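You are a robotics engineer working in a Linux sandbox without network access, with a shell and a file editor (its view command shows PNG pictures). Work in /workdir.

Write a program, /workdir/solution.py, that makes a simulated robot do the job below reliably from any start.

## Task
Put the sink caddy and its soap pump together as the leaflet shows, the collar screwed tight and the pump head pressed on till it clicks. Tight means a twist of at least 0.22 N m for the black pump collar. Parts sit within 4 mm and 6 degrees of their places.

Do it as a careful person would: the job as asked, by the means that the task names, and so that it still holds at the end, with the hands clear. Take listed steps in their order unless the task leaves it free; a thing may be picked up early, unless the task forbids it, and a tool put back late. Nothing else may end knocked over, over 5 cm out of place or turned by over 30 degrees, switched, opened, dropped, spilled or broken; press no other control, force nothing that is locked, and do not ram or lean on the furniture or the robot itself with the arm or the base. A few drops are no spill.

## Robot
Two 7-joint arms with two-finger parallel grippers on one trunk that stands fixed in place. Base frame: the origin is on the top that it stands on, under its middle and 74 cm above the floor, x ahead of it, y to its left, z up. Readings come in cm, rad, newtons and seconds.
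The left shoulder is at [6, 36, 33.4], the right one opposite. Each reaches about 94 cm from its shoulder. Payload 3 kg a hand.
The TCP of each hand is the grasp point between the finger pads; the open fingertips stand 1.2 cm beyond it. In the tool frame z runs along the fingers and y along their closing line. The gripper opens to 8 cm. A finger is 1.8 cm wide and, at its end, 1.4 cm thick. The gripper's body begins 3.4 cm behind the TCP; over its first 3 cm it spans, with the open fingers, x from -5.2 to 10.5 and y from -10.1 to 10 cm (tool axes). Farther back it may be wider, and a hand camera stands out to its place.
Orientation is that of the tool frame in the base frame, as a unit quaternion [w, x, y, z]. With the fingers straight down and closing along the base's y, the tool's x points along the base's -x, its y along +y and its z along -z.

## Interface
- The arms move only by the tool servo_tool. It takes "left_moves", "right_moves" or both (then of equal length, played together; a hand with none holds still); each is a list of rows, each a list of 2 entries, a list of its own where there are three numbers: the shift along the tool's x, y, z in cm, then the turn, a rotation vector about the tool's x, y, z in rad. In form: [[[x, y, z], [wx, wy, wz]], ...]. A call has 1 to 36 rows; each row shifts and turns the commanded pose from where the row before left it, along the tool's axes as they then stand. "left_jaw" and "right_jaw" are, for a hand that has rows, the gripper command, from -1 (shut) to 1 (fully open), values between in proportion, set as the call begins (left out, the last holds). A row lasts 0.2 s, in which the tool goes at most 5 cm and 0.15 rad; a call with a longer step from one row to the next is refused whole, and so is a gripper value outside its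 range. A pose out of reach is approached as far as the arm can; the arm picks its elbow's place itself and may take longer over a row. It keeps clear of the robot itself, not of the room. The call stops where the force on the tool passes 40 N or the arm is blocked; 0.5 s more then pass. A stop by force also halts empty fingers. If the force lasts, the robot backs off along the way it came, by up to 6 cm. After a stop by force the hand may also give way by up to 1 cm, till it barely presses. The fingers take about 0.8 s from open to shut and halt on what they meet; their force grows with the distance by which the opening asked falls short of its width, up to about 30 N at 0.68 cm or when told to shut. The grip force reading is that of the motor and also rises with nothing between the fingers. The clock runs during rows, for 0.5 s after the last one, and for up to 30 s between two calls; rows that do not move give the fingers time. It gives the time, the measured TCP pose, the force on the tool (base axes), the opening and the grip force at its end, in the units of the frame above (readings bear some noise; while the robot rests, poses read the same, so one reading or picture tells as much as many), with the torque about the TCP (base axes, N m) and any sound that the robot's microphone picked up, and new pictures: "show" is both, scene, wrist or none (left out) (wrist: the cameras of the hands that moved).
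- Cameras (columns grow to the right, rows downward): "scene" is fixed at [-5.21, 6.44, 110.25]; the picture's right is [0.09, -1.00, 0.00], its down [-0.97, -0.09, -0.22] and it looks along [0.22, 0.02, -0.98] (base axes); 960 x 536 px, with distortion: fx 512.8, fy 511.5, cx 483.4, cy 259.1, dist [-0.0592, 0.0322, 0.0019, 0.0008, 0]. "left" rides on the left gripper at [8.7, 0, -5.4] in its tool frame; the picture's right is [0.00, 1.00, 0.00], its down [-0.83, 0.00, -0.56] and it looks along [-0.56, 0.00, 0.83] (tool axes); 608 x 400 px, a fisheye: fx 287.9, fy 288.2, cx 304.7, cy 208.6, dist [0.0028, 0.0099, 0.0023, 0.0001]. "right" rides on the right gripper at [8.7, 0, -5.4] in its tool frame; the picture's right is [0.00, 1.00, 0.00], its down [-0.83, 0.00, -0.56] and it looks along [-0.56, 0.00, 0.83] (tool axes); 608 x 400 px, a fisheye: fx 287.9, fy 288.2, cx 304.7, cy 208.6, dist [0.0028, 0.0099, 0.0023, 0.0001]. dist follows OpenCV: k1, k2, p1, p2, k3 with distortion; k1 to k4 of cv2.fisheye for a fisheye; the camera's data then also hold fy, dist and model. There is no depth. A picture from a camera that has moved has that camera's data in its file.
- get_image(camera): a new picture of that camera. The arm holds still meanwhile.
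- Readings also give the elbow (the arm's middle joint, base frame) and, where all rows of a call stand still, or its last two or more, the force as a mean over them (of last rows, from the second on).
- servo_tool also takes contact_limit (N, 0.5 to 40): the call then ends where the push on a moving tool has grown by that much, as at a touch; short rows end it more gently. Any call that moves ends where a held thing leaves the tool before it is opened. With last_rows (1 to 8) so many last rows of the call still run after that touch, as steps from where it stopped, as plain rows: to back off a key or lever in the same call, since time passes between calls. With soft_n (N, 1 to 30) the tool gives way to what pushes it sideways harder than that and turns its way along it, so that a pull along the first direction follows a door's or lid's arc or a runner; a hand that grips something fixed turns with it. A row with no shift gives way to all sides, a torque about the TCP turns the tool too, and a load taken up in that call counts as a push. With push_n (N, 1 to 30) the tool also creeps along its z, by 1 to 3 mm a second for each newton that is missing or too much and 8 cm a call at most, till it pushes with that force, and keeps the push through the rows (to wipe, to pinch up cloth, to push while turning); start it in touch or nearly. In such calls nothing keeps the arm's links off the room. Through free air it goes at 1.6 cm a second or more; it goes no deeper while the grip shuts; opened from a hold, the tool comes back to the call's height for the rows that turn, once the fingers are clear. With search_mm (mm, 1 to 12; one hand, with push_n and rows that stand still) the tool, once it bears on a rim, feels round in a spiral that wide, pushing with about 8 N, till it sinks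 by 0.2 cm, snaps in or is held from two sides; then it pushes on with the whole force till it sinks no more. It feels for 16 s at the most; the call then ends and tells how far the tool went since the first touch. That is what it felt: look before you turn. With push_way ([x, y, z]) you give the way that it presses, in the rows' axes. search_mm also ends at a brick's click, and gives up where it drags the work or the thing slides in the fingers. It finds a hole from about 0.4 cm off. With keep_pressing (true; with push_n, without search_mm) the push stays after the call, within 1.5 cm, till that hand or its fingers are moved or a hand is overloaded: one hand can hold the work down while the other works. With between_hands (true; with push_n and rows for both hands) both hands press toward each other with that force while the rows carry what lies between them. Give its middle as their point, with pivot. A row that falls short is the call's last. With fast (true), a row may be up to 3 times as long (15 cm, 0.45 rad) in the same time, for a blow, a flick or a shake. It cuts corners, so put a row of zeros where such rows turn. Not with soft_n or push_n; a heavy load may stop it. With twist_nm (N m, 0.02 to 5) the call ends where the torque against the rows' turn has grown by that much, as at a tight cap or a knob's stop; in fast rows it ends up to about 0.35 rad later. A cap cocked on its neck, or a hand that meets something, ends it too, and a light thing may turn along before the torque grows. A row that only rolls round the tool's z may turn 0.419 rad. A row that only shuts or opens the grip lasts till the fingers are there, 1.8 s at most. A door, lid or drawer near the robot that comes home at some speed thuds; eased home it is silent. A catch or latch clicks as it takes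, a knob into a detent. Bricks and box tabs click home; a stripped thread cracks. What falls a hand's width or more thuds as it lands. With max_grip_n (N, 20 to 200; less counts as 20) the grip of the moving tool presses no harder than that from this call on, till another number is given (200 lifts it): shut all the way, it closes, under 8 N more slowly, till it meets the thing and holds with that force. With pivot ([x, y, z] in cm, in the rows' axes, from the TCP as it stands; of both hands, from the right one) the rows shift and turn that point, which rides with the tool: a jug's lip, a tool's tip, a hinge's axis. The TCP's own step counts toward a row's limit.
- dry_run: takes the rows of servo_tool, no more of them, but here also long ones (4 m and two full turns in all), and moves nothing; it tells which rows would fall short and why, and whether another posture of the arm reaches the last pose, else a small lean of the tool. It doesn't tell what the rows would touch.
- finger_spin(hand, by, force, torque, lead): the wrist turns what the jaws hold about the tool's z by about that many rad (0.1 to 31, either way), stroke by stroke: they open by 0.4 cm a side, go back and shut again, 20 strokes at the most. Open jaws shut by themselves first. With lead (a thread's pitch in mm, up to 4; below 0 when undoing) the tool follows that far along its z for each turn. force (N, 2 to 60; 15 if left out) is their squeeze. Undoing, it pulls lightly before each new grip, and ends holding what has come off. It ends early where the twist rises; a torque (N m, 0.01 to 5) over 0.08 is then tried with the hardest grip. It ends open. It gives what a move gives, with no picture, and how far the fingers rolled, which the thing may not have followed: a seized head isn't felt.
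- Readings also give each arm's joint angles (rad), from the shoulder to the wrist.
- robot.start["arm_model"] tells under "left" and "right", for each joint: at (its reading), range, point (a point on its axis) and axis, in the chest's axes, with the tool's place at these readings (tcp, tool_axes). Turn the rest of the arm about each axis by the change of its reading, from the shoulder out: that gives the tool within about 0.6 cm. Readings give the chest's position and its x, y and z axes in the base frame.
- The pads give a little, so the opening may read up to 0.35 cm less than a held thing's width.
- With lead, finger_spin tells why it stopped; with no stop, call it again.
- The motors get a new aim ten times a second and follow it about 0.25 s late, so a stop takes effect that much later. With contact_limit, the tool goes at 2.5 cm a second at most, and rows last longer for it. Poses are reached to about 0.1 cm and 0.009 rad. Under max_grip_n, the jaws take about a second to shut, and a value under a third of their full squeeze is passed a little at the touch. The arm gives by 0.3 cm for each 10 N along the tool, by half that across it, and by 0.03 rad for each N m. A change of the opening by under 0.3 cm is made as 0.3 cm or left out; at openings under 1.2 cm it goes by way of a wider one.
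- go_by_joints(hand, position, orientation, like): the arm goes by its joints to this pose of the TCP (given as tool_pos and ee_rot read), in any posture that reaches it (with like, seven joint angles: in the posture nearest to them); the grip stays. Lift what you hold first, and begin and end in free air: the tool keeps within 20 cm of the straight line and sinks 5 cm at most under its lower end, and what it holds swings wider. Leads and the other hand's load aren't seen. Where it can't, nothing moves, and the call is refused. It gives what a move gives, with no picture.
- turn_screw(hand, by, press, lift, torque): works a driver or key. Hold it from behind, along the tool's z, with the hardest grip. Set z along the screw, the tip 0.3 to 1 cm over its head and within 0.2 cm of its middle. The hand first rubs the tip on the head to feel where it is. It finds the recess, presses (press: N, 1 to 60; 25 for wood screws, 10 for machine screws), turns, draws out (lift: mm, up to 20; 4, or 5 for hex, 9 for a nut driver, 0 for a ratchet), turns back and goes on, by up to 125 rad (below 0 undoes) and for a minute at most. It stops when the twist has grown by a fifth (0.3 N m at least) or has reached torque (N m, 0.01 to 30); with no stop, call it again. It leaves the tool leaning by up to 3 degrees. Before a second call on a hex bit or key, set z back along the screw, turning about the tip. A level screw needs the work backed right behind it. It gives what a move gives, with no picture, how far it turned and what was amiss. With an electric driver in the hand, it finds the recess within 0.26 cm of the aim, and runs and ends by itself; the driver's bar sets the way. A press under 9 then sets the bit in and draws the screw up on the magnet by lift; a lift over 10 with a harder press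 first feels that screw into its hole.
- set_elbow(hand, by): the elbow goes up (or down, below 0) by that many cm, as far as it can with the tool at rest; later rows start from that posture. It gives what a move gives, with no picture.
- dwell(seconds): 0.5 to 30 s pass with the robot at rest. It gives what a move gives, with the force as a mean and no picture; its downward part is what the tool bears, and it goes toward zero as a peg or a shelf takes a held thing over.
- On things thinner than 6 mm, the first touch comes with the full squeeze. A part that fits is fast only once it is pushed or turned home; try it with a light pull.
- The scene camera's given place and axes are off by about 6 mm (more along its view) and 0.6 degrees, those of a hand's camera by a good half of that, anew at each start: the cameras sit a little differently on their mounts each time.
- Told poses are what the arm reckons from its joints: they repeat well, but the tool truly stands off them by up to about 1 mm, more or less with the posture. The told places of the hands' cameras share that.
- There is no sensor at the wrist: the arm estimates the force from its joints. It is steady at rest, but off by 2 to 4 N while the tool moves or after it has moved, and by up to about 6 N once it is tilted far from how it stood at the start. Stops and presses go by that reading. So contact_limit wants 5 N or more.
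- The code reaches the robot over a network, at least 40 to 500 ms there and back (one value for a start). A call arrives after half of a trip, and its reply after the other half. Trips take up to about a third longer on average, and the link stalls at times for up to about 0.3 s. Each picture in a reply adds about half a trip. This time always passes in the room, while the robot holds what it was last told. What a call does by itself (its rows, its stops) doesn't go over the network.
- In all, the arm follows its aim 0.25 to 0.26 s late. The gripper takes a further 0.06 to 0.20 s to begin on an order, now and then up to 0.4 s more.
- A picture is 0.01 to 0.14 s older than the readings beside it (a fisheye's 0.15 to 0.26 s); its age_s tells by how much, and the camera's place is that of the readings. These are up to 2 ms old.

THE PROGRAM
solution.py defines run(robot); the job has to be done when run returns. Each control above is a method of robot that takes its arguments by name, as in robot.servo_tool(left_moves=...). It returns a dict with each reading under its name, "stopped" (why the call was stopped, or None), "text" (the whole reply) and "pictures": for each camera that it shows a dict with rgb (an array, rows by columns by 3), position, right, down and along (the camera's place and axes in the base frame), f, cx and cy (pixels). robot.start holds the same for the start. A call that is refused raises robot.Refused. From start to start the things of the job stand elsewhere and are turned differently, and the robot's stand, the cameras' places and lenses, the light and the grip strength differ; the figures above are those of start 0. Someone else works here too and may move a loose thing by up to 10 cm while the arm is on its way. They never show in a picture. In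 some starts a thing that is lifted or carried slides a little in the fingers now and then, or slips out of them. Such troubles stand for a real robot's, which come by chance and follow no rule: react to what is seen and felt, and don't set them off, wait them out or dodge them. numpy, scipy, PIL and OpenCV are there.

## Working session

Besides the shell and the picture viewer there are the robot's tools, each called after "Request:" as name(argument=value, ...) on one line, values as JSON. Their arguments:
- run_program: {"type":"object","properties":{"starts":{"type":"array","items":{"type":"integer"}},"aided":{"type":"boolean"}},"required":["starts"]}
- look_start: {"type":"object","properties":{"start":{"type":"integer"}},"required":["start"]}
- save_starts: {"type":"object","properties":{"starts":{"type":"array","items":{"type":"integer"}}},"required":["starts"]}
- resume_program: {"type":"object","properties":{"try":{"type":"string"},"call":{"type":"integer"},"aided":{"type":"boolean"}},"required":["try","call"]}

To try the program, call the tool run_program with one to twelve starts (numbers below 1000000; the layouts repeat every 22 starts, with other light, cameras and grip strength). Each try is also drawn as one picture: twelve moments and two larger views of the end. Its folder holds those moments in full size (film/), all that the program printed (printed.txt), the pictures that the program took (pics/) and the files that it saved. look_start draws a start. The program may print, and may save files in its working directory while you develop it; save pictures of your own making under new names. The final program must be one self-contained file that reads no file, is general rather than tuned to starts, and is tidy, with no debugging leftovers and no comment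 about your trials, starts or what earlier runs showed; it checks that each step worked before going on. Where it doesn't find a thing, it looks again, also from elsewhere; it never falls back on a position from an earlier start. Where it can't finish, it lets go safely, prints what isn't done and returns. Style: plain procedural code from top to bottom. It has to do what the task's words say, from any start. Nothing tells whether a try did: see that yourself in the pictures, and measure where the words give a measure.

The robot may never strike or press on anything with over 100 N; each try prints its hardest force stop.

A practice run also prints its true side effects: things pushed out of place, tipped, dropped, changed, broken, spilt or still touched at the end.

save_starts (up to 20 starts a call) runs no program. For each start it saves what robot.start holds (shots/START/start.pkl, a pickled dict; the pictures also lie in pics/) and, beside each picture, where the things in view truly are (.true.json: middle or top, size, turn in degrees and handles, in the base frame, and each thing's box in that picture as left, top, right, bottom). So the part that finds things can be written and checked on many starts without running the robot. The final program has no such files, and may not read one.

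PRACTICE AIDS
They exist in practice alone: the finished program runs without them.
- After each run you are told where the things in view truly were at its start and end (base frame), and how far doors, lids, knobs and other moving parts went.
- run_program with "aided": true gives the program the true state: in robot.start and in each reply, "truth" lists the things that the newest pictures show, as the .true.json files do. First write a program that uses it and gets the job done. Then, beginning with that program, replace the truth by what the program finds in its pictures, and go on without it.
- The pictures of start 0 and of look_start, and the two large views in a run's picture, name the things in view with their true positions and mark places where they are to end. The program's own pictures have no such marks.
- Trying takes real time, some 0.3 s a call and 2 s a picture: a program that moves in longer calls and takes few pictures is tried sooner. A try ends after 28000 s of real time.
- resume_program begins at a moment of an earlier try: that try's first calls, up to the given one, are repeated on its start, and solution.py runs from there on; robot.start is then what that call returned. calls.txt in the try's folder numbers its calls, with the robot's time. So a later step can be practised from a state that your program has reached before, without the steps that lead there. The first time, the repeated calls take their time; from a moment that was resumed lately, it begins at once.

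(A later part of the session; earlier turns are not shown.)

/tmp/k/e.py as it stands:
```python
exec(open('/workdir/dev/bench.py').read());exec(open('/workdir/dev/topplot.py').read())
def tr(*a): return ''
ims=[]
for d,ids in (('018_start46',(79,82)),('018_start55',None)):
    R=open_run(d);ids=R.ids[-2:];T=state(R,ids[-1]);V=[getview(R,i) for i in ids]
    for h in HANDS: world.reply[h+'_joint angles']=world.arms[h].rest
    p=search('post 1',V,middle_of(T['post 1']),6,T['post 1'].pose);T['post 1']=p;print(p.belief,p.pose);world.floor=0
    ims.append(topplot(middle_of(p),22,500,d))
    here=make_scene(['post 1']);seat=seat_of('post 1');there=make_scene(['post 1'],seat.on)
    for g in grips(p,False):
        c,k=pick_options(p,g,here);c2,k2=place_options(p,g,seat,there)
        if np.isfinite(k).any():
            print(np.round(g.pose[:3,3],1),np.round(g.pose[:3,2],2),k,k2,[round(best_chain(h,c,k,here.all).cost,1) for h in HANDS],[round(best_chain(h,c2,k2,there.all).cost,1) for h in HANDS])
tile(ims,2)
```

```bash
cd /workdir; cat src/75_stock.py; cat src/22_models.py
```

```text
# ---------------------------------------------------------------- keeping track of the things

PUMP = ('bottle', 'barrel', 'ball', 'spring', 'plunger', 'collar', 'head')
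CADDY = ('post 1', 'post 2', 'rail', 'grid', 'cup', 'stone', 'brush')
ORDER = PUMP + CADDY
CLEAREST_FIRST = ('barrel', 'post 1', 'post 2', 'rail', 'cup', 'grid', 'brush', 'stone', 'collar', 'spring', 'plunger', 'bottle', 'head', 'ball')
# What the left hand's camera looks at, from the base's middle (x, y, bearing, slope, distance); the right one mirrors it.
TOUR = ((-14, 31, 180, 78, 32), (-2, 38, 90, 55, 38), (10, 31, 0, 65, 34), (17, 18, -35, 55, 34),
        (-8, 16, -120, 65, 32), (0, 0, -90, 55, 28), (0, 0, 0, 75, 28), (0, 0, 70, 60, 28))
STEADY = [0.04] * 3 + [0.001] * 3
UNSURE = [0.12] * 3 + [0.002] * 3


def hands_for(spot):
    return HANDS if spot[1] > 0 else HANDS[::-1]


def nudges(views, spread):
    return [loosen([view], 'nudge', np.zeros(3), spread) for view in views]


def rise(height):
    """Keep the hands above this height from now on."""
    for hand in HANDS:
        lowest = moved(tool_now(hand), box_corners(*hand_boxes(gap_now(hand))))[:, 2].min()
        way = [shift(Z * up) @ world.aims[hand] for up in np.linspace(0, height + 1 - lowest, 8)]
        if lowest < height and hand_room(way, gap_now(hand), around(hand))[1:].min() > 0.5:
            servo(hand, way[-1:], 2.0)
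    world.floor = height


def survey():
    """Views of the whole table."""
    views = []
    for hand, side in zip(HANDS, (1, -1)):
        park(OTHER[hand])
        for x, y, bearing, slope, far in TOUR:
            views += glance(hand, world.origin + [x, side * y, 1], from_bearing(side * bearing, slope), distances=(far, far + 6), content=0)
    park(HANDS[1])
    return views


def look_round(name, spot, distances, count):
    """Views of the spot from different sides."""
    views = []
    for hand in hands_for(spot):
        if not views and not held_by(hand):
            if not held_by(OTHER[hand]):
                park(OTHER[hand])
            for _ in range(count):
                views += glance(hand, spot, from_afresh(views, spot), distances=distances, ignore=[name], content=0)
    return views


def look_closely(thing):
    """The thing as it is found in views from near."""
    world.things[thing.name], world.floor = thing, world.lowest
    views = look_round(thing.name, middle_of(thing), tuple(max(far, 4 * thing.shape.radius) for far in (17, 21, 26)), 2)
    return search(thing.name, views, middle_of(thing), 1 + thing.shape.radius, thing.pose) if views else variant(thing, belief=0.0)


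def hunt(lost):
    """Look for a thing first round where it was and then all over the table; every find is looked at from near."""
    name, best, spot = lost.name, lost, middle_of(lost) * [1, 1, 0]
    for reach in (14, 60, 60):
        world.things.pop(name, None)
        rise(max(world.lowest, min(14, 2 * lost.shape.radius + 2)))
        views = survey() if reach > 20 else look_round(name, spot + Z * 2, (28, 34), 3)
        for _ in range(3 if views else 0):
            thing = search(name, views, world.origin if reach > 20 else spot, reach)
            if thing.belief < 0.15:
                break
            decoys, world.decoys = world.decoys + [(name, middle_of(thing))], []
            best = max(best, look_closely(thing), key=lambda find: find.belief)
            world.decoys = decoys
            if best.belief > (0.42 if reach < 20 else 0.32):
                return variant(best, checked=True)
    return variant(best, belief=0.0)


def find(name):
    thing = variant(world.things[name], belief=0.0)
    try:
        thing = hunt(thing)
    finally:
        world.things[name], world.floor, world.decoys = thing, world.lowest, []
    if thing.belief == 0:
        raise Trouble(f'the {name} is not to be found')
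    return thing


def find_base():
    """A first idea of where the base is: from the fixed camera or, failing that, from the hands'."""
    ahead = np.array([32.0, 0, 0])
    views = [take_view('scene')]
    for hand in (*HANDS, None):
        base = search('base', views, ahead, 30)
        if base.belief > 0.3:
            return base
        if hand:
            views = [view for view in views if view.hand] + glance(hand, ahead, from_bearing(0, 75), distances=(42, 48))
            park(hand)
    raise Trouble('the base is not to be found')


def find_plates(views):
    """Find the base and the boards, and learn from them how the hands' cameras sit on their mounts."""
    things, support = world.things, {name: 0.0 for name in LEVELS}
    for _ in range(2):
        for name, side, reach in (('base', 0, 6), ('pump board', 30, 18), ('caddy board', -30, 18)):
            if support[name] < 0.55:
                things[name] = search(name, views, world.origin + Y * side, reach, things['base'].pose if name == 'base' else None)
        plates = [things[name] for name in LEVELS]
        loose = [loosen_thing(plate, [1, 1, 0.03, 0.001, 0.001, 0.03]) for plate in plates]
        loose += [loosen([world.mounts], hand, world.lenses[hand][:3, 3], [0.3] * 3 + [0.006] * 3) for hand in HANDS]
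        adjust(plates, views, loose + nudges(views, STEADY), (8, 5, 3, 2))
        support = {plate.name: edge_support(plate, views)[0] for plate in plates}
        note('plates', *[(t.name, middle_of(t), round(support[t.name], 2), tr(t.name)) for t in plates])  # DEV
        if min(support.values()) > 0.55:
            return
    if min(support.values()) < 0.25:
        raise Trouble('the base and the boards are not clear to see')


def take_stock():
    """Find everything."""
    things = world.things
    for hand in HANDS[::-1]:
        park(hand)
    things['base'] = find_base()
    world.origin, world.floor, world.lowest = things['base'].pose[:3, 3] * [1, 1, 0], 15.0, 15.0
    views = survey()
    find_plates(views)
    world.origin = things['base'].pose[:3, 3] * [1, 1, 0]
    leaflet, spot = make_thing('leaflet', np.eye(4)), world.origin + X * 30
    chosen = [view for side in (-15, 15) for view in best_views(views, spot + [-8, side, 3], 3)]
    prepare(leaflet, chosen)
    if match_at(leaflet, chosen, rest_poses(leaflet, spot), square(14, 0.5)) > 0.3:
        things['leaflet'] = leaflet
    note('leaflet', 'leaflet' in things, middle_of(leaflet), edge_support(leaflet, chosen), tr('leaflet'))  # DEV
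    for name in CLEAREST_FIRST:
        things[name] = search(name, views, things[BOARDS[name in CADDY]].pose[:3, 3], 32)
    del views, chosen
    for name in CLEAREST_FIRST:
        if things[name].belief < (0.48 if name == 'ball' else 0.3):
            with suppress(Trouble):
                find(name)
    world.floor = world.lowest = 0.0


def follow_base(views):
    """The base is loose: find where it has slid to, with all that is built on it."""
    base = world.things['base']
    before, was = base.pose, edge_support(base, views)
    adjust([base], views, [loosen_thing(base, [0.4, 0.4, 0.001, 0.0001, 0.0001, 0.02])] + nudges(views, STEADY), (10, 6, 4, 2.5, 1.5))
    support, length = edge_support(base, views)
    note('base', middle_of(base), turn_of(base.pose)[2] / DEG, was[0], support, length, tr('base'))  # DEV
    if support < 0.3 and length > 200:
        found = search('base', views, before[:3, 3], 12)
        world.things['base'], base.pose = base, found.pose if found.belief > 0.35 else before
    for name in world.built:
        world.things[name].pose = base.pose @ inverse(before) @ world.things[name].pose


COLOURS = ('pale', 'blue', 'green', 'orange', 'wood', 'gold', 'red', 'black', 'steel', 'glint', 'stone')
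BOARD_TOP, BASE_TOP = 0.8, 2.4
D = dict(yr0=0.9, yr2=1.09, yz2=11.625, qi=0.604, qr=0.692, q0=0.052, q1=2.115, kh2=2.179, kr2=1.612, hh2=2.123, hr2=1.105,
         hz1=1.752, hl1=4.357, hz3=1.594, ow=0.692, oh=12.949, rr0=0.28, rz=0.35, rt=20.141, gw=2.796, gl=4.009, gh=1.314, sy=3.627,
         w0=2.196, w6=1.9, wz6=4.0, w7=1.603, wz7=5.521, ew=1.902, el=3.11, eh=2.574, er=0.379, Px=13.734, Py=11.434, ax=8.531,
         ay=-7.186, ar=0.765, ax1=1.003, ay1=-6.967, ar1=1.138, az1=1.511, ax2=-2.984, ay2=-0.473, ar2=1.131, az2=1.568, ax3=-2.964, ay3=6.2,
         ar3=0.75, az3=2.098, tx=1.68, ty=5.492, tcx=9.457, tcy=3.02, vx=0.385, vy=1.371, vz=2.813, vcy=-8.053, vx1=4.955, vx2=-7.066,
         by=9.802, bx=-1.413, bh=2.885, bz=0.731, gx=-1.815, gy=0.777, ghx=2.924, ghy=4.126, gz=1.877, cx=-1.804, cy=-8.819, cr=2.895,
         cz=0.974, sx=3.813, sy1=4.507, sy2=-11.521, sh=0.73, sz=0.333, Bx=5.679, By=14.0, Bz=2.4, bw=2.805, bt=10.005, bc=0.494,
         nr=1.472, ni=1.131, nz=11.578, tr=0.365, tz=6.535, yr=1.09, fz0=10.55, fz1=10.824, fr=1.5, yi=0.744, yz=11.774, pr=0.718,
         pz=0.894, ps=0.455, ph=4.281, kr=1.896, kh=2.783, ki=0.5, hr=1.311, hh=2.333, hsr=0.348, hz=1.72, hl=4.02, hl2=4.704,
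         hz2=1.12, oz=11.607, orr=0.567, rr=0.49, rl=18.524, rk=0.849, ur=2.833, ui=2.467, uh=3.992, uf=0.383, sw=0.396, sp=0.586,
         w1=2.133, wz1=2.824, w2=2.333, wz2=3.674, w3=1.313, wz3=4.491, w4=1.674, wz4=6.502, w5=1.315, wz5=7.112)


def make_shape(name, step):
    """The thing's shape, sampled about every step cm; it stands on z = 0."""
    d = Record(**D)
    if name == 'base':
        holes = [(d.bx, d.by, d.bh, d.bh, d.bz), (d.gx, d.gy, d.ghx, d.ghy, d.gz),
                 (d.sx, d.sy1, d.sh, d.sh, d.sz), (d.sx, d.sy2, d.sh, d.sh, d.sz)]
        hollows = [prism([(x + 0.01, y + 0.01, 0, d.Bz), (x, y, 0, d.Bz), (x, y, 0, floor), (0, 0, 0, floor)], 'green', step, shift(cx, cy, 0))
                   for cx, cy, x, y, floor in holes]
        return joined(prism([(0, 0, 0, 0), (d.Bx, d.By, 0, 0), (d.Bx, d.By, 0, d.Bz), (d.Bx - 0.01, d.By - 0.01, 0, d.Bz)], 'green', step),
                      lathe([(d.cr * 1.42, d.Bz), (d.cr, d.Bz), (d.cr, d.cz), (0, d.cz)], 'green', step, shift(d.cx, d.cy, 0)), *hollows,
                      *lid(d.Bx, d.By, d.Bz, holes + [(d.cx, d.cy, d.cr, d.cr)], 'green', step))
    if name == 'bottle':
        return joined(pebble(d.bw, d.bw, d.bt, d.bc, 'pale', step),
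                      lathe([(d.nr, d.bt), (d.nr, d.nz), (d.ni, d.nz), (d.ni, d.bt)], 'pale', step))
    if name == 'barrel':
        return joined(lathe([(0, 0), (d.tr, 0), (d.tr, d.tz), (d.yr0, d.tz), (d.yr, d.tz + 0.2), (d.yr, d.fz0), (d.fr, d.fz0), (d.fr, d.fz1), (d.yr2, d.fz1),
                             (d.yr2, d.yz), (d.yi + 0.1, d.yz), (d.yi, d.yz2), (d.yi, 7)], 'pale', step))
    if name == 'ball':
        radius, rings = (0.68, 13) if step < 0.35 else (0.64, 7)
        return joined(lathe([(radius * np.sin(a), 0.7 - radius * np.cos(a)) for a in np.linspace(0, np.pi, rings)], 'glint', step))
    if name == 'spring':
        return joined(lathe([(d.qi, 0.1), (d.qr, d.q0), (d.qr, d.q1), (d.qi, d.q1), (d.qi, 0.1)], 'gold', step))
    if name == 'plunger':
        return joined(lathe([(0, 0), (d.pr, 0), (d.pr, d.pz), (0, d.pz)], 'red', step),
                      lathe([(d.ps, d.pz), (d.ps, d.ph), (0, d.ph)], 'steel', step))
    if name == 'collar':
        return joined(lathe([(1.5, 2), (1.5, 0), (d.kr, 0), (d.kr, d.kh2), (d.kr2, d.kh), (d.ki, d.kh), (d.ki, 2)], 'black', step))
    if name == 'head':
        return joined(lathe([(0, 0), (d.hr, 0), (d.hr, d.hh2), (d.hr2, d.hh), (0, d.hh)], 'steel', step),
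                      pipe([[-d.hr, 0, d.hz], [-d.hl, 0, d.hz1], [-d.hl1, 0, d.hz3], [-d.hl2, 0, d.hz2]], d.hsr, 'steel', step))
    if name == 'post':
        return joined(block(d.ow, d.ow, 0, d.oh, 'wood', step),
                      lathe([(0.69, 0.71), (d.orr, 0.71), (d.orr, -0.71), (0.69, -0.71)], 'wood', step, shift(0, 0, d.oz) @ turn(X * np.pi / 2)))
    if name == 'rail':
        return joined(lathe([(0, 0), (d.rr0, 0), (d.rr, d.rz), (d.rr, d.rl)], 'steel', step),
                      lathe([(0, d.rl), (d.rk, d.rl), (d.rk, d.rt - 0.15), (d.rk - 0.15, d.rt), (0, d.rt)], 'black', step))
    if name == 'cup':
        return joined(lathe([(0, 0), (d.ur, 0), (d.ur, d.uh), (d.ui, d.uh), (d.ui, d.uf), (0, d.uf)], 'orange', step))
    if name == 'grid':
        return joined(block(d.gw, d.gl, 0, d.sp, 'wood', step),
                      *[block(d.gw, d.sw, d.sp, d.gh, 'wood', step, shift(0, y, 0)) for y in np.linspace(-d.sy, d.sy, 5)])
    if name == 'brush':
        return joined(lathe([(0, 0), (d.w0, 0), (d.w1, d.wz1), (d.w2, d.wz1), (d.w2, d.wz2), (d.w6, d.wz6), (d.w3, d.wz3), (d.w7, d.wz7), (d.w4, d.wz4), (d.w5, d.wz5), (0, d.wz5)], 'wood', step))
    if name == 'stone':
        return joined(pebble(d.ew, d.el, d.eh, d.er, 'stone', step))
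    if name in ('pump board', 'caddy board'):
        plate = block(d.Px, d.Py, 0, BOARD_TOP, 'blue', step)
        plate.triangles = plate.triangles[:0]
    if name == 'pump board':
        return joined(plate, *[lathe([(r, BOARD_TOP), (r, z), (r - 0.3, z), (r - 0.3, BOARD_TOP)], 'blue', step, shift(x, y, 0))
                               for x, y, r, z in ((d.ax, d.ay, d.ar, 5), (d.ax1, d.ay1, d.ar1, d.az1), (d.ax2, d.ay2, d.ar2, d.az2), (d.ax3, d.ay3, d.ar3, d.az3))])
    if name == 'caddy board':
        return joined(plate, block(d.tx, d.ty, BOARD_TOP, 2.8, 'blue', step, shift(d.tcx, d.tcy, 0)),
                      *[block(d.vx, d.vy, BOARD_TOP, d.vz, 'blue', step, shift(x, d.vcy, 0)) for x in (d.vx1, d.vx2)])
    if name == 'leaflet':
        sides = [skin([[[0, y, 0], [19.2, y, 0]], [[19.1, y, 26], [19.2, y, 26]]], 'pale', step, False) for y in (-20.5, 20.5)]
        sheet = joined(block(0.2, 21, 0, 32.7, 'pale', step, turn(Y * 0.63)))
        return variant(sheet, cloud=joined(sheet, *sides).cloud)


def pipe(path, radius, colour, step):
    """A round bar along a path in the x-z plane, closed at its end."""
    angle = (np.arange(16 if step < 0.35 else 8) + 0.5)[:, None] * np.pi / (8 if step < 0.35 else 4)
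    rings = [point + radius * (np.cos(angle) * Y + np.sin(angle) * np.cross(way, Y))
             for point, way in zip(np.array(path), unit(np.gradient(path, axis=0)))]
    return skin(rings + [rings[0] * 0 + path[-1]], colour, step)


def variant(thing, **changes):
    return Record(**{**vars(thing), **changes})


def pose_of(thing):
    return thing.pose if thing.hand is None else tool_now(thing.hand) @ thing.pose


def middle_of(thing):
    return moved(pose_of(thing), thing.shape.middle)


def make_thing(name, pose):
    kind = name.rstrip(' 12')
    if kind not in SHAPES:
        fine, rough = (0.5, 1.5) if kind in ('pump board', 'caddy board', 'leaflet') else (0.25, 0.6)
        SHAPES[kind] = make_shape(kind, fine), make_shape(kind, rough)
    return Record(name=name, kind=kind, shape=SHAPES[kind][0], rough=SHAPES[kind][1], pose=pose, hand=None, belief=0.0, checked=False)


SHAPES = {}
```

```bash
cd /workdir; ls runs/023_start93/ | grep -E "f02[3-9]" ; grep -nE "head" runs/023_start93/log.txt | cut -c1-260 | tail -30
```

```text
f0244_both.jpg
f0253_after.jpg
f0256_confirm.jpg
f0258_confirm.jpg
f0271_both.jpg
f0274_both.jpg
f0281_after.jpg
f0284_confirm.jpg
f0286_confirm.jpg
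f0298_both.jpg
53:[39 t58 r336]   try head [57.68 27.82  1.7 ] 0.2 [58.79 28.42  1.17] 4
54:[39 t58 r354]   try head [19.68 38.82  1.7 ] 0.46 [20.31 38.54  1.97] 4
55:[39 t58 r355] search head 0.46 [20.31 38.54  1.97] 0.02 TRUE head=[20.4, 38.2, 2.0] y-81.0 t0
173:[222 t502 r1124] === MARK head
174:[222 t502 r1125] plan head ('left', np.float64(6.2), array([ 0.13, -0.  ,  1.78]), array([-0.26,  0.  , -0.97]), array([-0.94,  0.33,  0.96,  2.72,  2.64, -0.55,  0.53]))
175:[227 t514 r1138] confirm head [20.27 38.45  1.98] s0.68 lean[ 0.6  -0.43] 0.53 0.46 [0.   0.68 0.59] TRUE head=[20.4, 38.2, 2.0] y-81.0 t0
176:[229 t517 r1143] confirm head [20.27 38.45  2.02] s0.65 lean[ 0.65 -0.3 ] 0.51 0.46 [0.   0.65 0.55] TRUE head=[20.4, 38.2, 2.0] y-81.0 t0
177:[231 t521 r1147] gripped head 2.5 2.6 [-0.1  0.7  1.2]
178:[233 t523 r1152] in hand head 0.71 (np.float64(0.71), array([ 0.04,  0.03, -0.05]), 1) (np.float64(0.32), array([ 0.18, -0.04,  0.84]), 16)
182:[239 t537 r1183] in hand head 0.71 (np.float64(0.71), array([ 0.07,  0.04, -0.08]), 0) (np.float64(0.33), array([-0.84, -0.01, -1.6 ]), 6) (np.float64(0.17), array([-0.64, -0.08, -1.28]), 14)
185:[244 t545 r1206] in hand head 0.6 (np.float64(0.58), array([0.07, 0.04, 0.06]), 3) (np.float64(0.42), array([-0.01,  0.03,  0.27]), 5)
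186:[244 t545 r1207] both head [30.73 20.4  18.76] s0.68 lean[-0.99  0.19] bottle [32.51 20.47  6.45] s0.77 lean[-0.22  0.48] barrel [32.54 20.44  7.55] s0.00 lean[-0.    0.13] plunger [32.52 20.46 14.4 ] s0.37 lean[-0.07  0.16] collar [32.52 20.45 12.45] s0.6
187:[244 t545 r1207] miss head [-0.07  0.06 -0.57]
188:[246 t548 r1215] slid head None short 0.11 [-0.8  1.   3.9] [ 0.01 -0.    0.11]
192:[253 t559 r1242] after head [30.57 20.52 16.55] s0.66 lean[-1.32  0.77] 0.65 [0.64 0.21 0.59] [-0.07  0.13 -0.03] 0.02 TRUE head=[30.6, 20.3, 16.5] y-80.0 t2
```

```bash
cd /workdir; cat src/35_fit.py
```

```text
# ---------------------------------------------------------------- fitting shapes to the edges in pictures

SWELL = 0.4


def parent_pose(thing, view):
    if thing.hand is None:
        return np.eye(4)
    return view.tools[thing.hand] @ (view.nudge if thing.hand == view.hand else np.eye(4))


def behind_triangles(points, eye, triangles):
    rays = (points - eye).astype(np.float32)
    a, b, c = np.swapaxes(triangles - eye, 0, 1).astype(np.float32)
    volume = np.sum(a * np.cross(b, c), axis=1)
    one, two, three = (rays @ (np.cross(p, q) * np.sign(volume)[:, None]).T for p, q in ((a, b), (b, c), (c, a)))
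    return ((one > 0) & (two > 0) & (three > 0) & (one + two + three > np.abs(volume))).any(axis=1)


def behind_robot(points, eye, view):
    """Which points an arm or a hand hides from the eye."""
    hidden = np.zeros(len(points), bool)
    rays = points - eye
    ways = unit(rays)
    for hand in HANDS:
        links = world.arms[hand].link < 7
        balls, radii = view.balls[hand][links] - eye, world.arms[hand].radius[links] - 0.5
        front = np.sqrt(np.maximum(np.sum(balls * balls, axis=1) - radii ** 2, 0.01))
        hidden |= ((ways @ balls.T > front) & (np.linalg.norm(rays, axis=1)[:, None] > front)).any(axis=1)
        middles, halves = view.boxes[hand]
        start = moved(inverse(view.tools[hand]), eye)
        way = rays @ view.tools[hand][:3, :3] + 1e-9
        front = np.sqrt(np.maximum(np.sum((middles - start) ** 2 - halves ** 2, axis=1), 0))
        ray, box = np.nonzero((unit(way) @ (middles - start).T > front) & (np.abs(start - middles) > halves + 0.5).any(axis=1))
        one, two = ((middles[box] + side * halves[box] - start) / way[ray] for side in (-1, 1))
        enter, leave = np.minimum(one, two).max(axis=1), np.maximum(one, two).min(axis=1)
        hidden[ray[(enter < leave) & (enter < 0.99) & (leave > 0)]] = True
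    return hidden


def in_sight(points, view, things):
    """Which points are in the picture and not hidden by the robot or by these things."""
    eye = camera_pose(view)[:3, 3]
    ways = unit(points - eye)
    seen = in_picture(view, project(view, points)) & ~behind_robot(points, eye, view)
    for thing in things:
        pose = parent_pose(thing, view) @ thing.pose
        middle = moved(pose, thing.shape.middle) - eye
        front = middle @ middle - thing.shape.radius ** 2
        near = seen & (ways @ middle > (np.sqrt(front) if front > 0 else -np.inf))
        if near.any():
            seen[near] = ~behind_triangles(points[near], eye, moved(pose, thing.rough.triangles))
    return seen


def with_neighbours(things):
    names = [thing.name for thing in things]
    return list(things) + [t for t in world.things.values() if t.name not in names]


def outline(thing, view, things):
    """The thing's edge samples that the view should show: place, stretch and, on its rim, the way out (in its own axes)."""
    pose = parent_pose(thing, view) @ thing.pose
    place, span, one, two = np.swapaxes(thing.shape.edges, 0, 1)
    toward = unit(moved(inverse(pose), camera_pose(view)[:3, 3]) - place)
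    first, second = np.sum(one * toward, axis=1) > 0, np.sum(two * toward, axis=1) > 0
    keep = np.flatnonzero((first != second) | (thing.shape.sharp & first & second))
    lifted = place[keep] + 0.12 * toward[keep] + 0.05 * unit(one + two)[keep]
    keep = keep[in_sight(moved(pose, lifted), view, things)] if len(keep) else keep
    return place[keep], span[keep], ((one + two) * (first != second)[:, None])[keep]


def edge_strength(view, spots, normals):
    """How strongly the picture changes along the normals (and not across them), in grains."""
    uu, uv, vv = np.moveaxis(sample(view.slopes, spots), -1, 0)
    u, v = normals[..., 0], normals[..., 1]
    along = np.maximum(u * u * uu + 2 * u * v * uv + v * v * vv, 0)
    return np.sqrt(along) / view.grain, np.sqrt(np.maximum(uu + vv - along, 0)) / view.grain


def find_edges(thing, view, samples, reach):
    """For each edge sample, the nearest clear edge of the picture within reach pixels."""
    pose = parent_pose(thing, view) @ thing.pose
    points = moved(pose, samples[0])
    spots = project(view, points)
    stretch = project(view, moved(pose, samples[0] + samples[1] * 0.1)) - spots
    normals = unit(stretch) @ [[0, 1], [-1, 0]]
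    offsets = np.arange(-np.ceil(reach) - 1, np.ceil(reach) + 1.1)
    strength, across = edge_strength(view, spots[:, None] + normals[:, None] * offsets[:, None], normals[:, None])
    low, here, high = strength[:, :-2], strength[:, 1:-1], strength[:, 2:]
    place = offsets[1:-1] + np.clip((low - high) / (2 * np.minimum(low + high - 2 * here, -1e-6)), -0.5, 0.5)
    clear = np.maximum(here - 1.5 * across[:, 1:-1] - 1, 0) * ((here > low) & (here >= high))
    clear = clear / (clear + 2.5)
    best = (clear * np.exp(-0.5 * (place / (0.7 * reach)) ** 2)).argmax(axis=1)
    rows = np.arange(len(best))
    return Record(points=points, spots=spots, normals=normals, offset=place[rows, best], clear=clear[rows, best],
                  length=np.minimum(np.linalg.norm(stretch, axis=1) * 10, 8))


def loosen(owners, key, pivot, spread):
    """Let these owners' poses move as one in a fit: about the pivot, by about spread (3 shifts, 3 turns) in their parent's axes."""
    return Record(owners=owners, key=key, pivot=pivot, change=np.eye(4), weight=1 / np.asarray(spread, float) ** 2)


def loosen_thing(thing, spread):
    return loosen([thing], 'pose', np.zeros(3) if thing.hand else moved(thing.pose, thing.shape.middle), spread)


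def edge_rates(thing, view, found, loose):
    """By how many pixels each loose part's shifts and turns would move the found edge samples across their edges."""
    slope = np.stack([np.sum((project(view, found.points + 0.01 * axis) - found.spots) * found.normals, axis=1)
                      for axis in np.eye(3)], axis=1) / 0.01
    rates = np.zeros((len(slope), len(loose), 6))
    for k, part in enumerate(loose):
        if any(owner is thing for owner in part.owners):
            parent, sign = parent_pose(thing, view), 1
        elif (part.owners[0] is view and thing.hand != view.hand) or (part.owners[0] is world.mounts and part.key == view.hand):
            parent, sign = view.tools[view.hand], -1
        else:
            continue
        lever = np.cross(found.points - moved(parent @ part.change, part.pivot), slope)
        rates[:, k] = sign * np.hstack([slope @ parent[:3, :3], lever @ parent[:3, :3]])
    return rates.reshape(len(slope), -1), slope


def adjust(things, views, loose, reaches=(6, 4, 2.5, 1.5), focus=None):
    """Move what is loose (things, views' nudges, cameras' mounts) till the things' outlines lie on the pictures' edges.

    Blur makes a thing look a little thicker or thinner than it is, so each may also swell a little in each view."""
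    size = 6 * len(loose)
    blockers = with_neighbours(things)
    for reach in reaches:
        sights = [(thing, view, outline(thing, view, blockers)) for thing in things for view in views]
        sights = [sight for sight in sights if len(sight[2][0])]
        matrix = np.diag(np.concatenate([part.weight for part in loose] + [np.full(len(sights), 1 / SWELL ** 2)]))
        for _ in range(2 if sights else 0):
            gone = [[*(moved(part.change, part.pivot) - part.pivot), *turn_of(part.change)] for part in loose]
            pull = -matrix[:, :size] @ np.ravel(gone)
            rates, offsets, weights = [], [], []
            for k, (thing, view, samples) in enumerate(sights):
                found = find_edges(thing, view, samples, reach)
                rate, slope = edge_rates(thing, view, found, loose)
                outward = np.sum(slope @ (parent_pose(thing, view) @ thing.pose)[:3, :3] * samples[2], axis=1)
                rates.append(np.hstack([rate, np.sign(outward)[:, None] * (np.arange(len(sights)) == k)]))
                offsets.append(found.offset)
                away = 0 if focus is None else np.linalg.norm(found.points - focus, axis=1) / 5
                weights.append(found.clear * found.length / 4 / (1 + away ** 4))
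            rates, offsets, weights = np.vstack(rates), np.concatenate(offsets), np.concatenate(weights)
            step = np.zeros(len(matrix))
            for _ in range(5):
                trust = weights / (1 + ((offsets - rates @ step) / (0.4 * reach)) ** 2) ** 2 / (0.5 + 0.25 * reach) ** 2
                step = np.linalg.solve(matrix + (rates.T * trust) @ rates, pull + (rates.T * trust) @ offsets)
            for part, row in zip(loose, step[:size].reshape(-1, 6)):
                change = shift(row[:3]) @ turn_about(moved(part.change, part.pivot), row[3:])
                part.change = change @ part.change
                for owner in part.owners:
                    slot = owner if owner is world.mounts else vars(owner)
                    slot[part.key] = change @ slot[part.key]


def edge_support(thing, views, things=()):
    """The share of the thing's outline that the pictures bear out, and that outline's length in pixels."""
    blockers = with_neighbours([thing, *things])
    good = length = 0.0
    for view in views:
        samples = outline(thing, view, blockers)
        if len(samples[0]):
            found = find_edges(thing, view, samples, 2)
            good += np.sum(found.length * np.minimum(found.clear * 2, 1) * np.exp(-0.5 * (found.offset / 1.1) ** 2))
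            length += found.length.sum()
    return good / (length + 5), length
```

View /workdir/runs/023_start93/f0253_after.jpg

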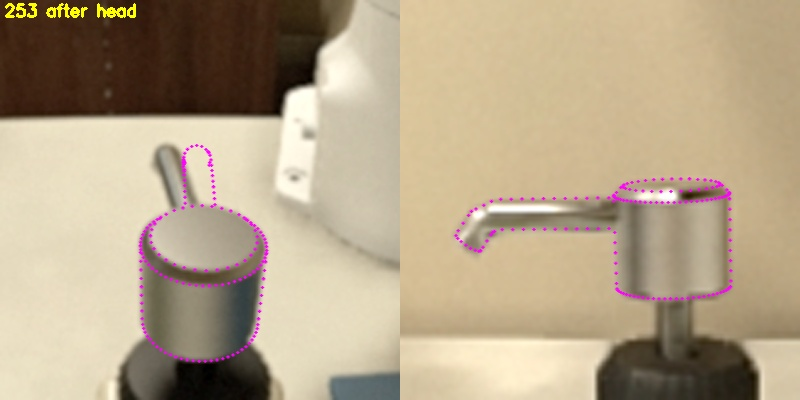

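```bash
cd /workdir; grep -nE "TRUE.*head=" runs/023_start93/log.txt | sed -E 's/.*(\[[0-9]+ t[0-9]+).*(head=[^t]*t[0-9]+).*/\1 \2/' | tail; sed -n 186,194p runs/023_start93/log.txt | cut -c1-700; cat /tmp/m/e.py
```

```text
[39 t58 head=[20.4, 38.2, 2.0] y-81.0 t0
[227 t514 head=[20.4, 38.2, 2.0] y-81.0 t0
[229 t517 head=[20.4, 38.2, 2.0] y-81.0 t0
[244 t545 head=[30.8, 20.1, 18.7] y-80.0 t1
[253 t559 head=[30.6, 20.3, 16.5] y-80.0 t2
[244 t545 r1207] both head [30.73 20.4  18.76] s0.68 lean[-0.99  0.19] bottle [32.51 20.47  6.45] s0.77 lean[-0.22  0.48] barrel [32.54 20.44  7.55] s0.00 lean[-0.    0.13] plunger [32.52 20.46 14.4 ] s0.37 lean[-0.07  0.16] collar [32.52 20.45 12.45] s0.69 lean[-0.07  0.16] TRUE head=[30.8, 20.1, 18.7] y-80.0 t1 bottle=[32.6, 20.6, 6.4] y0.0 t0 barrel=[32.6, 20.6, 7.5] y-58.0 t0 plunger=[32.5, 20.7, 14.4] y-6.0 t2 collar=[32.6, 20.6, 12.4] y37.0 t0
[244 t545 r1207] miss head [-0.07  0.06 -0.57]
[246 t548 r1215] slid head None short 0.11 [-0.8  1.   3.9] [ 0.01 -0.    0.11]
[247 t548 r1225] SOUND servo_tool snap
[247 t553 r1225] pressed None [-0.3  1.9 15.6] snap [ 0.06 -0.04 -0.09]
[253 t559 r1242] base [33.85 10.61  1.17] -0.01 0.72 0.78 2373.77 base=[34.0, 10.8, 1.2] y-90.0 t0
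[253 t559 r1242] after head [30.57 20.52 16.55] s0.66 lean[-1.32  0.77] 0.65 [0.64 0.21 0.59] [-0.07  0.13 -0.03] 0.02 TRUE head=[30.6, 20.3, 16.5] y-80.0 t2
[253 t559 r1242] === MARK post 1
[253 t559 r1243] plan post 1 ('right', np.float64(1.4), array([-0.13,  0.  , 10.28]), array([ 0.26,  0.  , -0.97]), array([ 0.39, -0.1 , -0.05,  2.65,  0.47,  0.56, -1.65]))
exec(open('/workdir/dev/bench.py').read())
exec(open('/workdir/dev/topplot.py').read())
def restore(d,tag):
    for f in sorted(glob.glob('/workdir/runs/%s/ck_*.pkl'%d)):
        c=pickle.load(open(f,'rb'))
        if c['tag']==tag or tag is None:
            vars(world).update(c['w']);world.reply=c['reply'];world.things={}
            for n,dd in c['things'].items():
                world.things[n]=make_thing(n,dd['pose']);vars(world.things[n]).update(dd)
            world.truth=c['truth'];return world.things
if __name__=='__main__':
  ims=[]
  for d,n in (('019_start51','ball'),('019_start61','ball'),('019_start56','head'),('019_start64','stone'),('019_start59','ball'),('019_start66','ball')):
    T=restore(d,n);print(d,middle_of(T[n]).round(1),T[n].belief,{k:round(t.belief,2) for k,t in T.items() if t.belief<0.45},'leaflet' in T and middle_of(T['leaflet']).round(1))
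    ims.append(topplot(middle_of(T[n]),17,420,d+n))
  tile(ims,3)
```

```bash
cd /workdir; cat /tmp/m/c.py; cat /tmp/m/ed1.py; cat dev/harness.py | head -120; cat dev/main.py
```

```text
__name__='x'
exec(open('/workdir/dev/plans.py').read())
class Done(Exception): pass
def pick(thing,plan): raise Done('pick %s %s cost %.1f w %.1f open %.1f grip %s %s'%(thing.name,plan.hand,plan.cost,plan.grip.width,plan.grip.open,plan.grip.pose[:3,3].round(1),plan.grip.pose[:3,2].round(1)))
def push(thing,goal,way,far,*height):
    p=min(filter(None, (plan_push(thing, goal, way, far, height, gap) for gap in (0, 8))), key=lambda plan: plan.cost, default=None)
    if p:
        print('    shove',thing.name,p.hand,p.gap,round(float(p.cost),1),way.round(1),round(far,1),p.chain[1][:3,2].round(1),p.chain[1][:3,0].round(1));thing.pose=settle(thing,goal)
    return bool(p)
def note(*a):
    if a[0]=='aside': print('    ',a[0],a[1],a[2].round(0),a[3].round(1));NOTE[:]=[a]
NOTE=[]
def try_ease(n,label):
    for rep in range(3):
        t0=time.time();T[n].checked=True
        try: ease(T[n]);r='shoved'
        except (Done,Trouble) as e: r='%s'%e
        print(k,label,n,np.round(middle_of(T[n])[:2]),r,'%.0fs'%(time.time()-t0),flush=True)
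        for t in T.values(): t.belief=1
        if r.startswith('pick'):
            m=NOTE[0][1];T[m].pose=next(s.pose for s in spare_seats(T[m]) if np.allclose(s.pose[:3,3],NOTE[0][2]))
        if r.startswith('there') or plan_ahead(T[n]): return
for k in map(int,sys.argv[1:]):
    T=layout(k)
    if T is None: continue
    for t in T.values(): t.belief=1
    for n in ORDER[1:]:
        if not hasattr(T[n],'missing') and (np.abs(moved(inverse(T['base'].pose), middle_of(T[n])))[:2] - [D['Bx'], D['By']]).max()<9 and not plan_ahead(T[n]): try_ease(n,'AHEAD')
    for n in ORDER:
        if not hasattr(T[n],'missing'):
            t0=time.time();p=plan_move(T[n],seat_of(n),setting_hands(n));dt=time.time()-t0
            if p is None: try_ease(n,'NONE %.0fs'%dt)
            elif p.cost>7 or dt>10: print(k,n,np.round(middle_of(T[n])[:2]),p.hand,round(float(p.cost),1),round(p.grip.open-p.grip.width,1),'%.0fs'%dt,flush=True)
        T[n].pose=place_of(n);world.built.append(n)
import re
def sub(f,a,b,n=1):
    p='/workdir/src/'+f;s=open(p).read()
    assert s.count(a)>=1,(f,a)
    assert n==0 or s.count(a)==n,(f,a,s.count(a))
    open(p,'w').write(s.replace(a,b))
def subdef(f,name,new):
    p='/workdir/src/'+f;s=open(p).read()
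    m=re.search(r'^def '+name+r'\(.*?(?=^def |^[A-Z#]|\Z)',s,re.S|re.M);assert m,name
    tail='\n\n\n' if m.end()<len(s) else '\n'
    open(p,'w').write(s[:m.start()]+(new.strip('\n')+tail if new else '')+s[m.end():])
import pickle, time, glob, os, json, traceback
np.set_printoptions(precision=2, suppress=True, linewidth=220)
DEV = Record(n=0, calls=0, t0=time.time(), truth={}, fits=0)
NAMES={'square soap bottle':'bottle','white pump barrel':'barrel','steel valve ball':'ball','pump spring':'spring','pump plunger':'plunger','square rail post':'post','steel cloth rail':'rail','slatted drip grid':'grid','scouring stone':'stone','orange brush cup':'cup','wooden palm brush':'brush','black pump collar':'collar','steel pump head':'head','caddy leaflet':'leaflet','blue pump board':'pump board','blue caddy board':'caddy board','green caddy base':'base'}
def note(*a):
    a=[round(float(x),2) if isinstance(x,(float,np.floating)) else x for x in a]
    print('[%d t%.0f r%.0f]'%(DEV.calls,world.reply['t'],time.time()-DEV.t0),*a,file=open('log.txt','a'))
def dev_text():
    import re
    t=world.reply['text'];return ' | '.join(l for l in t.split('\n') if not re.match(r'(left_|right_|chest|t:|truth)',l))[:500]
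class Spy:
    def __init__(s,robot): s.r=robot;s.Refused=robot.Refused;s.start=robot.start
    def __getattr__(s,k):
        f=getattr(s.r,k)
        def call(**kw):
            try: r=f(**kw)
            except s.Refused as e:
                note('REFUSED',k,str(e)[:100],kw.get('hand'),joints_now(kw.get('hand','left')),np.array(kw.get('like',[0])));raise
            DEV.calls+=1
            if r.get('truth'):
                new=truth_list(r['truth'])
                for n,t in new.items():
                    old=DEV.truth.get(n)
                    if old and n[:4]!='post' and n!=getattr(DEV,'step',0) and np.abs(np.subtract(old['centre'],t['centre'])).max()>0.45: note('MOVED',n,old['centre'],t['centre'],t['tilt'])
                DEV.truth.update(new)
            if r.get('stopped') and 'contact_limit' not in kw: note('STOP',k,r['stopped'][:90],*[np.array(r[h+'_tool_pos']) for h in HANDS],np.array(kw.get('like',[0])))
            if 'leant' in r.get('text',''): note('LEANT',[l for l in r['text'].split('\n') if 'leant' in l])
            for key in r:
                if 'heard' in key and r[key]: note('SOUND',k,r[key])
            return r
        return call
def truth_list(truth):
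    out={}
    for t in truth:
        n=NAMES.get(t['name'])
        if n=='post': n='post 2' if 'post 1' in out else 'post 1'
        if n: out[n]=t
    return out
def tr(*names):
    return ' '.join('%s=%s y%s t%s'%(n,DEV.truth[n]['centre'],DEV.truth[n]['yaw'],DEV.truth[n]['tilt']) for n in names if n in DEV.truth)
def truth_things(truth):
    out={}
    for n,t in truth.items():
        th=make_thing(n,np.eye(4))
        R=turn(Z*(t['yaw']+90)*DEG)
        if t['tilt']>60 and n!='ball': R=turn(Z*(t['yaw']+90)*DEG)@turn(-Y*np.pi/2)
        th.pose=shift(t['centre'])@R@shift(-th.shape.middle)
        out[n]=th
    return out
def slim(view):
    v=Record(**vars(view));v.image=np.clip(v.image,0,255).astype(np.uint8);v.slopes=v.colours=v.wide=None;return v
def things_state():
    return {n:{k:v for k,v in vars(t).items() if k not in('shape','rough')} for n,t in world.things.items()}
def dev_view(view):
    view.id=DEV.calls
    pickle.dump(dict(view=slim(view),things=things_state(),mounts=world.mounts,truth=dict(DEV.truth)),open('w%04d.pkl'%DEV.calls,'wb'))
def dev_fit(tag,things,views,point=None,*extra,size=4.5):
    ims=[]
    for view in views[-3:]:
        c=moved(parent_pose(things[0],view)@things[0].pose,things[0].shape.middle) if point is None else point
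        r=things[0].shape.radius+1 if point is None else size
        uv=project(view,c);h=int(np.clip(r/np.linalg.norm(camera_pose(view)[:3,3]-c)*290,24,199))
        x,y=np.clip(uv-h,0,[608-2*h,400-2*h]).astype(int);im=view.image[y:y+2*h,x:x+2*h].astype(np.float32);sc=400/(2*h)
        im=cv2.resize((np.clip(im/np.percentile(im,99.5),0,1)**0.8*255).astype(np.uint8),(400,400),interpolation=cv2.INTER_CUBIC)
        for t in things:
            s=outline(t,view,with_neighbours(things))
            if len(s[0]):
                for u,v in (project(view,moved(parent_pose(t,view)@t.pose,s[0]))-[x,y]+0.5)*sc-0.5: cv2.circle(im,(int(u*4),int(v*4)),4,(255,0,255) if t is things[0] else (0,255,255),-1,cv2.LINE_AA,2)
        ims.append(im[::-1,::-1])
    im=np.ascontiguousarray(np.hstack(ims));cv2.putText(im,'%d %s %s'%(DEV.calls,tag,things[0].name),(4,16),0,0.55,(255,255,0),2)
    cv2.imwrite('f%04d_%s.jpg'%(DEV.calls,tag),im[...,::-1])
    note(tag,*['%s %s s%.2f'%(t.name,moved(pose_of(t),t.shape.middle),edge_support(t,views,things)[0])+(' lean%s'%(pose_of(t)[:2,2]/DEG)) for t in things],*extra,'TRUE',tr(*[t.name for t in things]))
def dev_mark(tag):
    DEV.step=tag
    w={k:v for k,v in vars(world).items() if k not in('robot','things','reply')}
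    pickle.dump(dict(w=w,things=things_state(),reply={k:v for k,v in world.reply.items() if k!='pictures'},calls=DEV.calls,truth=DEV.truth,tag=tag),open('ck_%04d.pkl'%DEV.calls,'wb'))
    note('=== MARK',tag)
def dev_restore(file):
    c=pickle.load(open(file,'rb'));vars(world).update(c['w']);world.reply=c['reply'];DEV.calls=c['calls'];DEV.truth=c['truth']
    world.things={};vars(world).setdefault('trails',{h:[] for h in HANDS})
    for n,d in c['things'].items():
        world.things[n]=make_thing(n,d['pose']);vars(world.things[n]).update(d)
    return c['tag']
def dev_resume(robot):
    """True if this is a resumed try (state comes from /workdir/resume.txt)."""
    if 'arm_model' in robot.start and robot.start.get('t',0)==0: return None
    tag=dev_restore(open('/workdir/resume.txt').read().strip());world.robot=robot
    note('resumed',tag,robot.start.get('t'),world.reply['t'])
    return tag
def truth_world():
    T=truth_things(DEV.truth)
    if 'pump board' not in T: T['pump board']=make_thing('pump board',T['barrel'].pose@shift(-8.5,7.2,-0.8))
    if 'caddy board' not in T: T['caddy board']=make_thing('caddy board',T['post 1'].pose@turn(-Z*np.pi/2)@shift(-9.5,-6.2,-1.0))
    if 'base' not in T:
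        m=(T['pump board'].pose[:3,3]+T['caddy board'].pose[:3,3])/2-[2.8,0,0]
        T['base']=make_thing('base',shift(29 if m[0]<31.5 else 34,round((m[1]-0.8)/5)*5+0.8,0))
    world.things=T;b=T['base'].pose[:3,3];world.origin=b*[1,1,0]
def one_thread():
    import ctypes
    cv2.setNumThreads(1)
        lib=ctypes.CDLL(l)
        for n in ('openblas_set_num_threads','scipy_openblas_set_num_threads64_','scipy_openblas_set_num_threads','openblas_set_num_threads64_'):
            if hasattr(lib,n): getattr(lib,n)(1)
try: one_thread()
except Exception: pass
_run,_take_stock,_wake,_install=run,take_stock,wake,install
try: MODE=json.load(open('/workdir/modes.json')).get(os.getcwd().split('start')[-1].split('_')[0],'')
except Exception: MODE=''
def wake(robot):
    DEV.resumed=dev_resume(robot)
    if not DEV.resumed:
        _wake(robot);DEV.truth=truth_list(robot.start.get('truth') or [])
def take_stock():
    if not DEV.resumed: _take_stock()
class Abort(Exception): pass
_note=note
DEV.ntrouble=0
def note(*a):
    _note(*a)
    if a[0] in('TROUBLE','search','plan') and world.reply['t']>json.load(open('/workdir/modes.json')).get('cap',1e9): raise Abort('too long')
    if a[0]=='TROUBLE':
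        DEV.ntrouble+=1
        if DEV.ntrouble>=int(json.load(open('/workdir/modes.json')).get('max',99)): raise Abort('too many troubles')
if MODE in('pump','caddy'): ORDER=PUMP if MODE=='pump' else CADDY
elif MODE: ORDER=tuple(MODE.split(','))
def run(robot):
    try:
        _run(Spy(robot))
    except Exception: _note(traceback.format_exc());print(traceback.format_exc()[-300:])
    import resource;note('END cpu %.0f rss %.0f'%(time.process_time(),resource.getrusage(0).ru_maxrss/1e3));print('t %.0f cpu %.0f calls %d'%(world.reply['t'],time.process_time(),DEV.calls))
```

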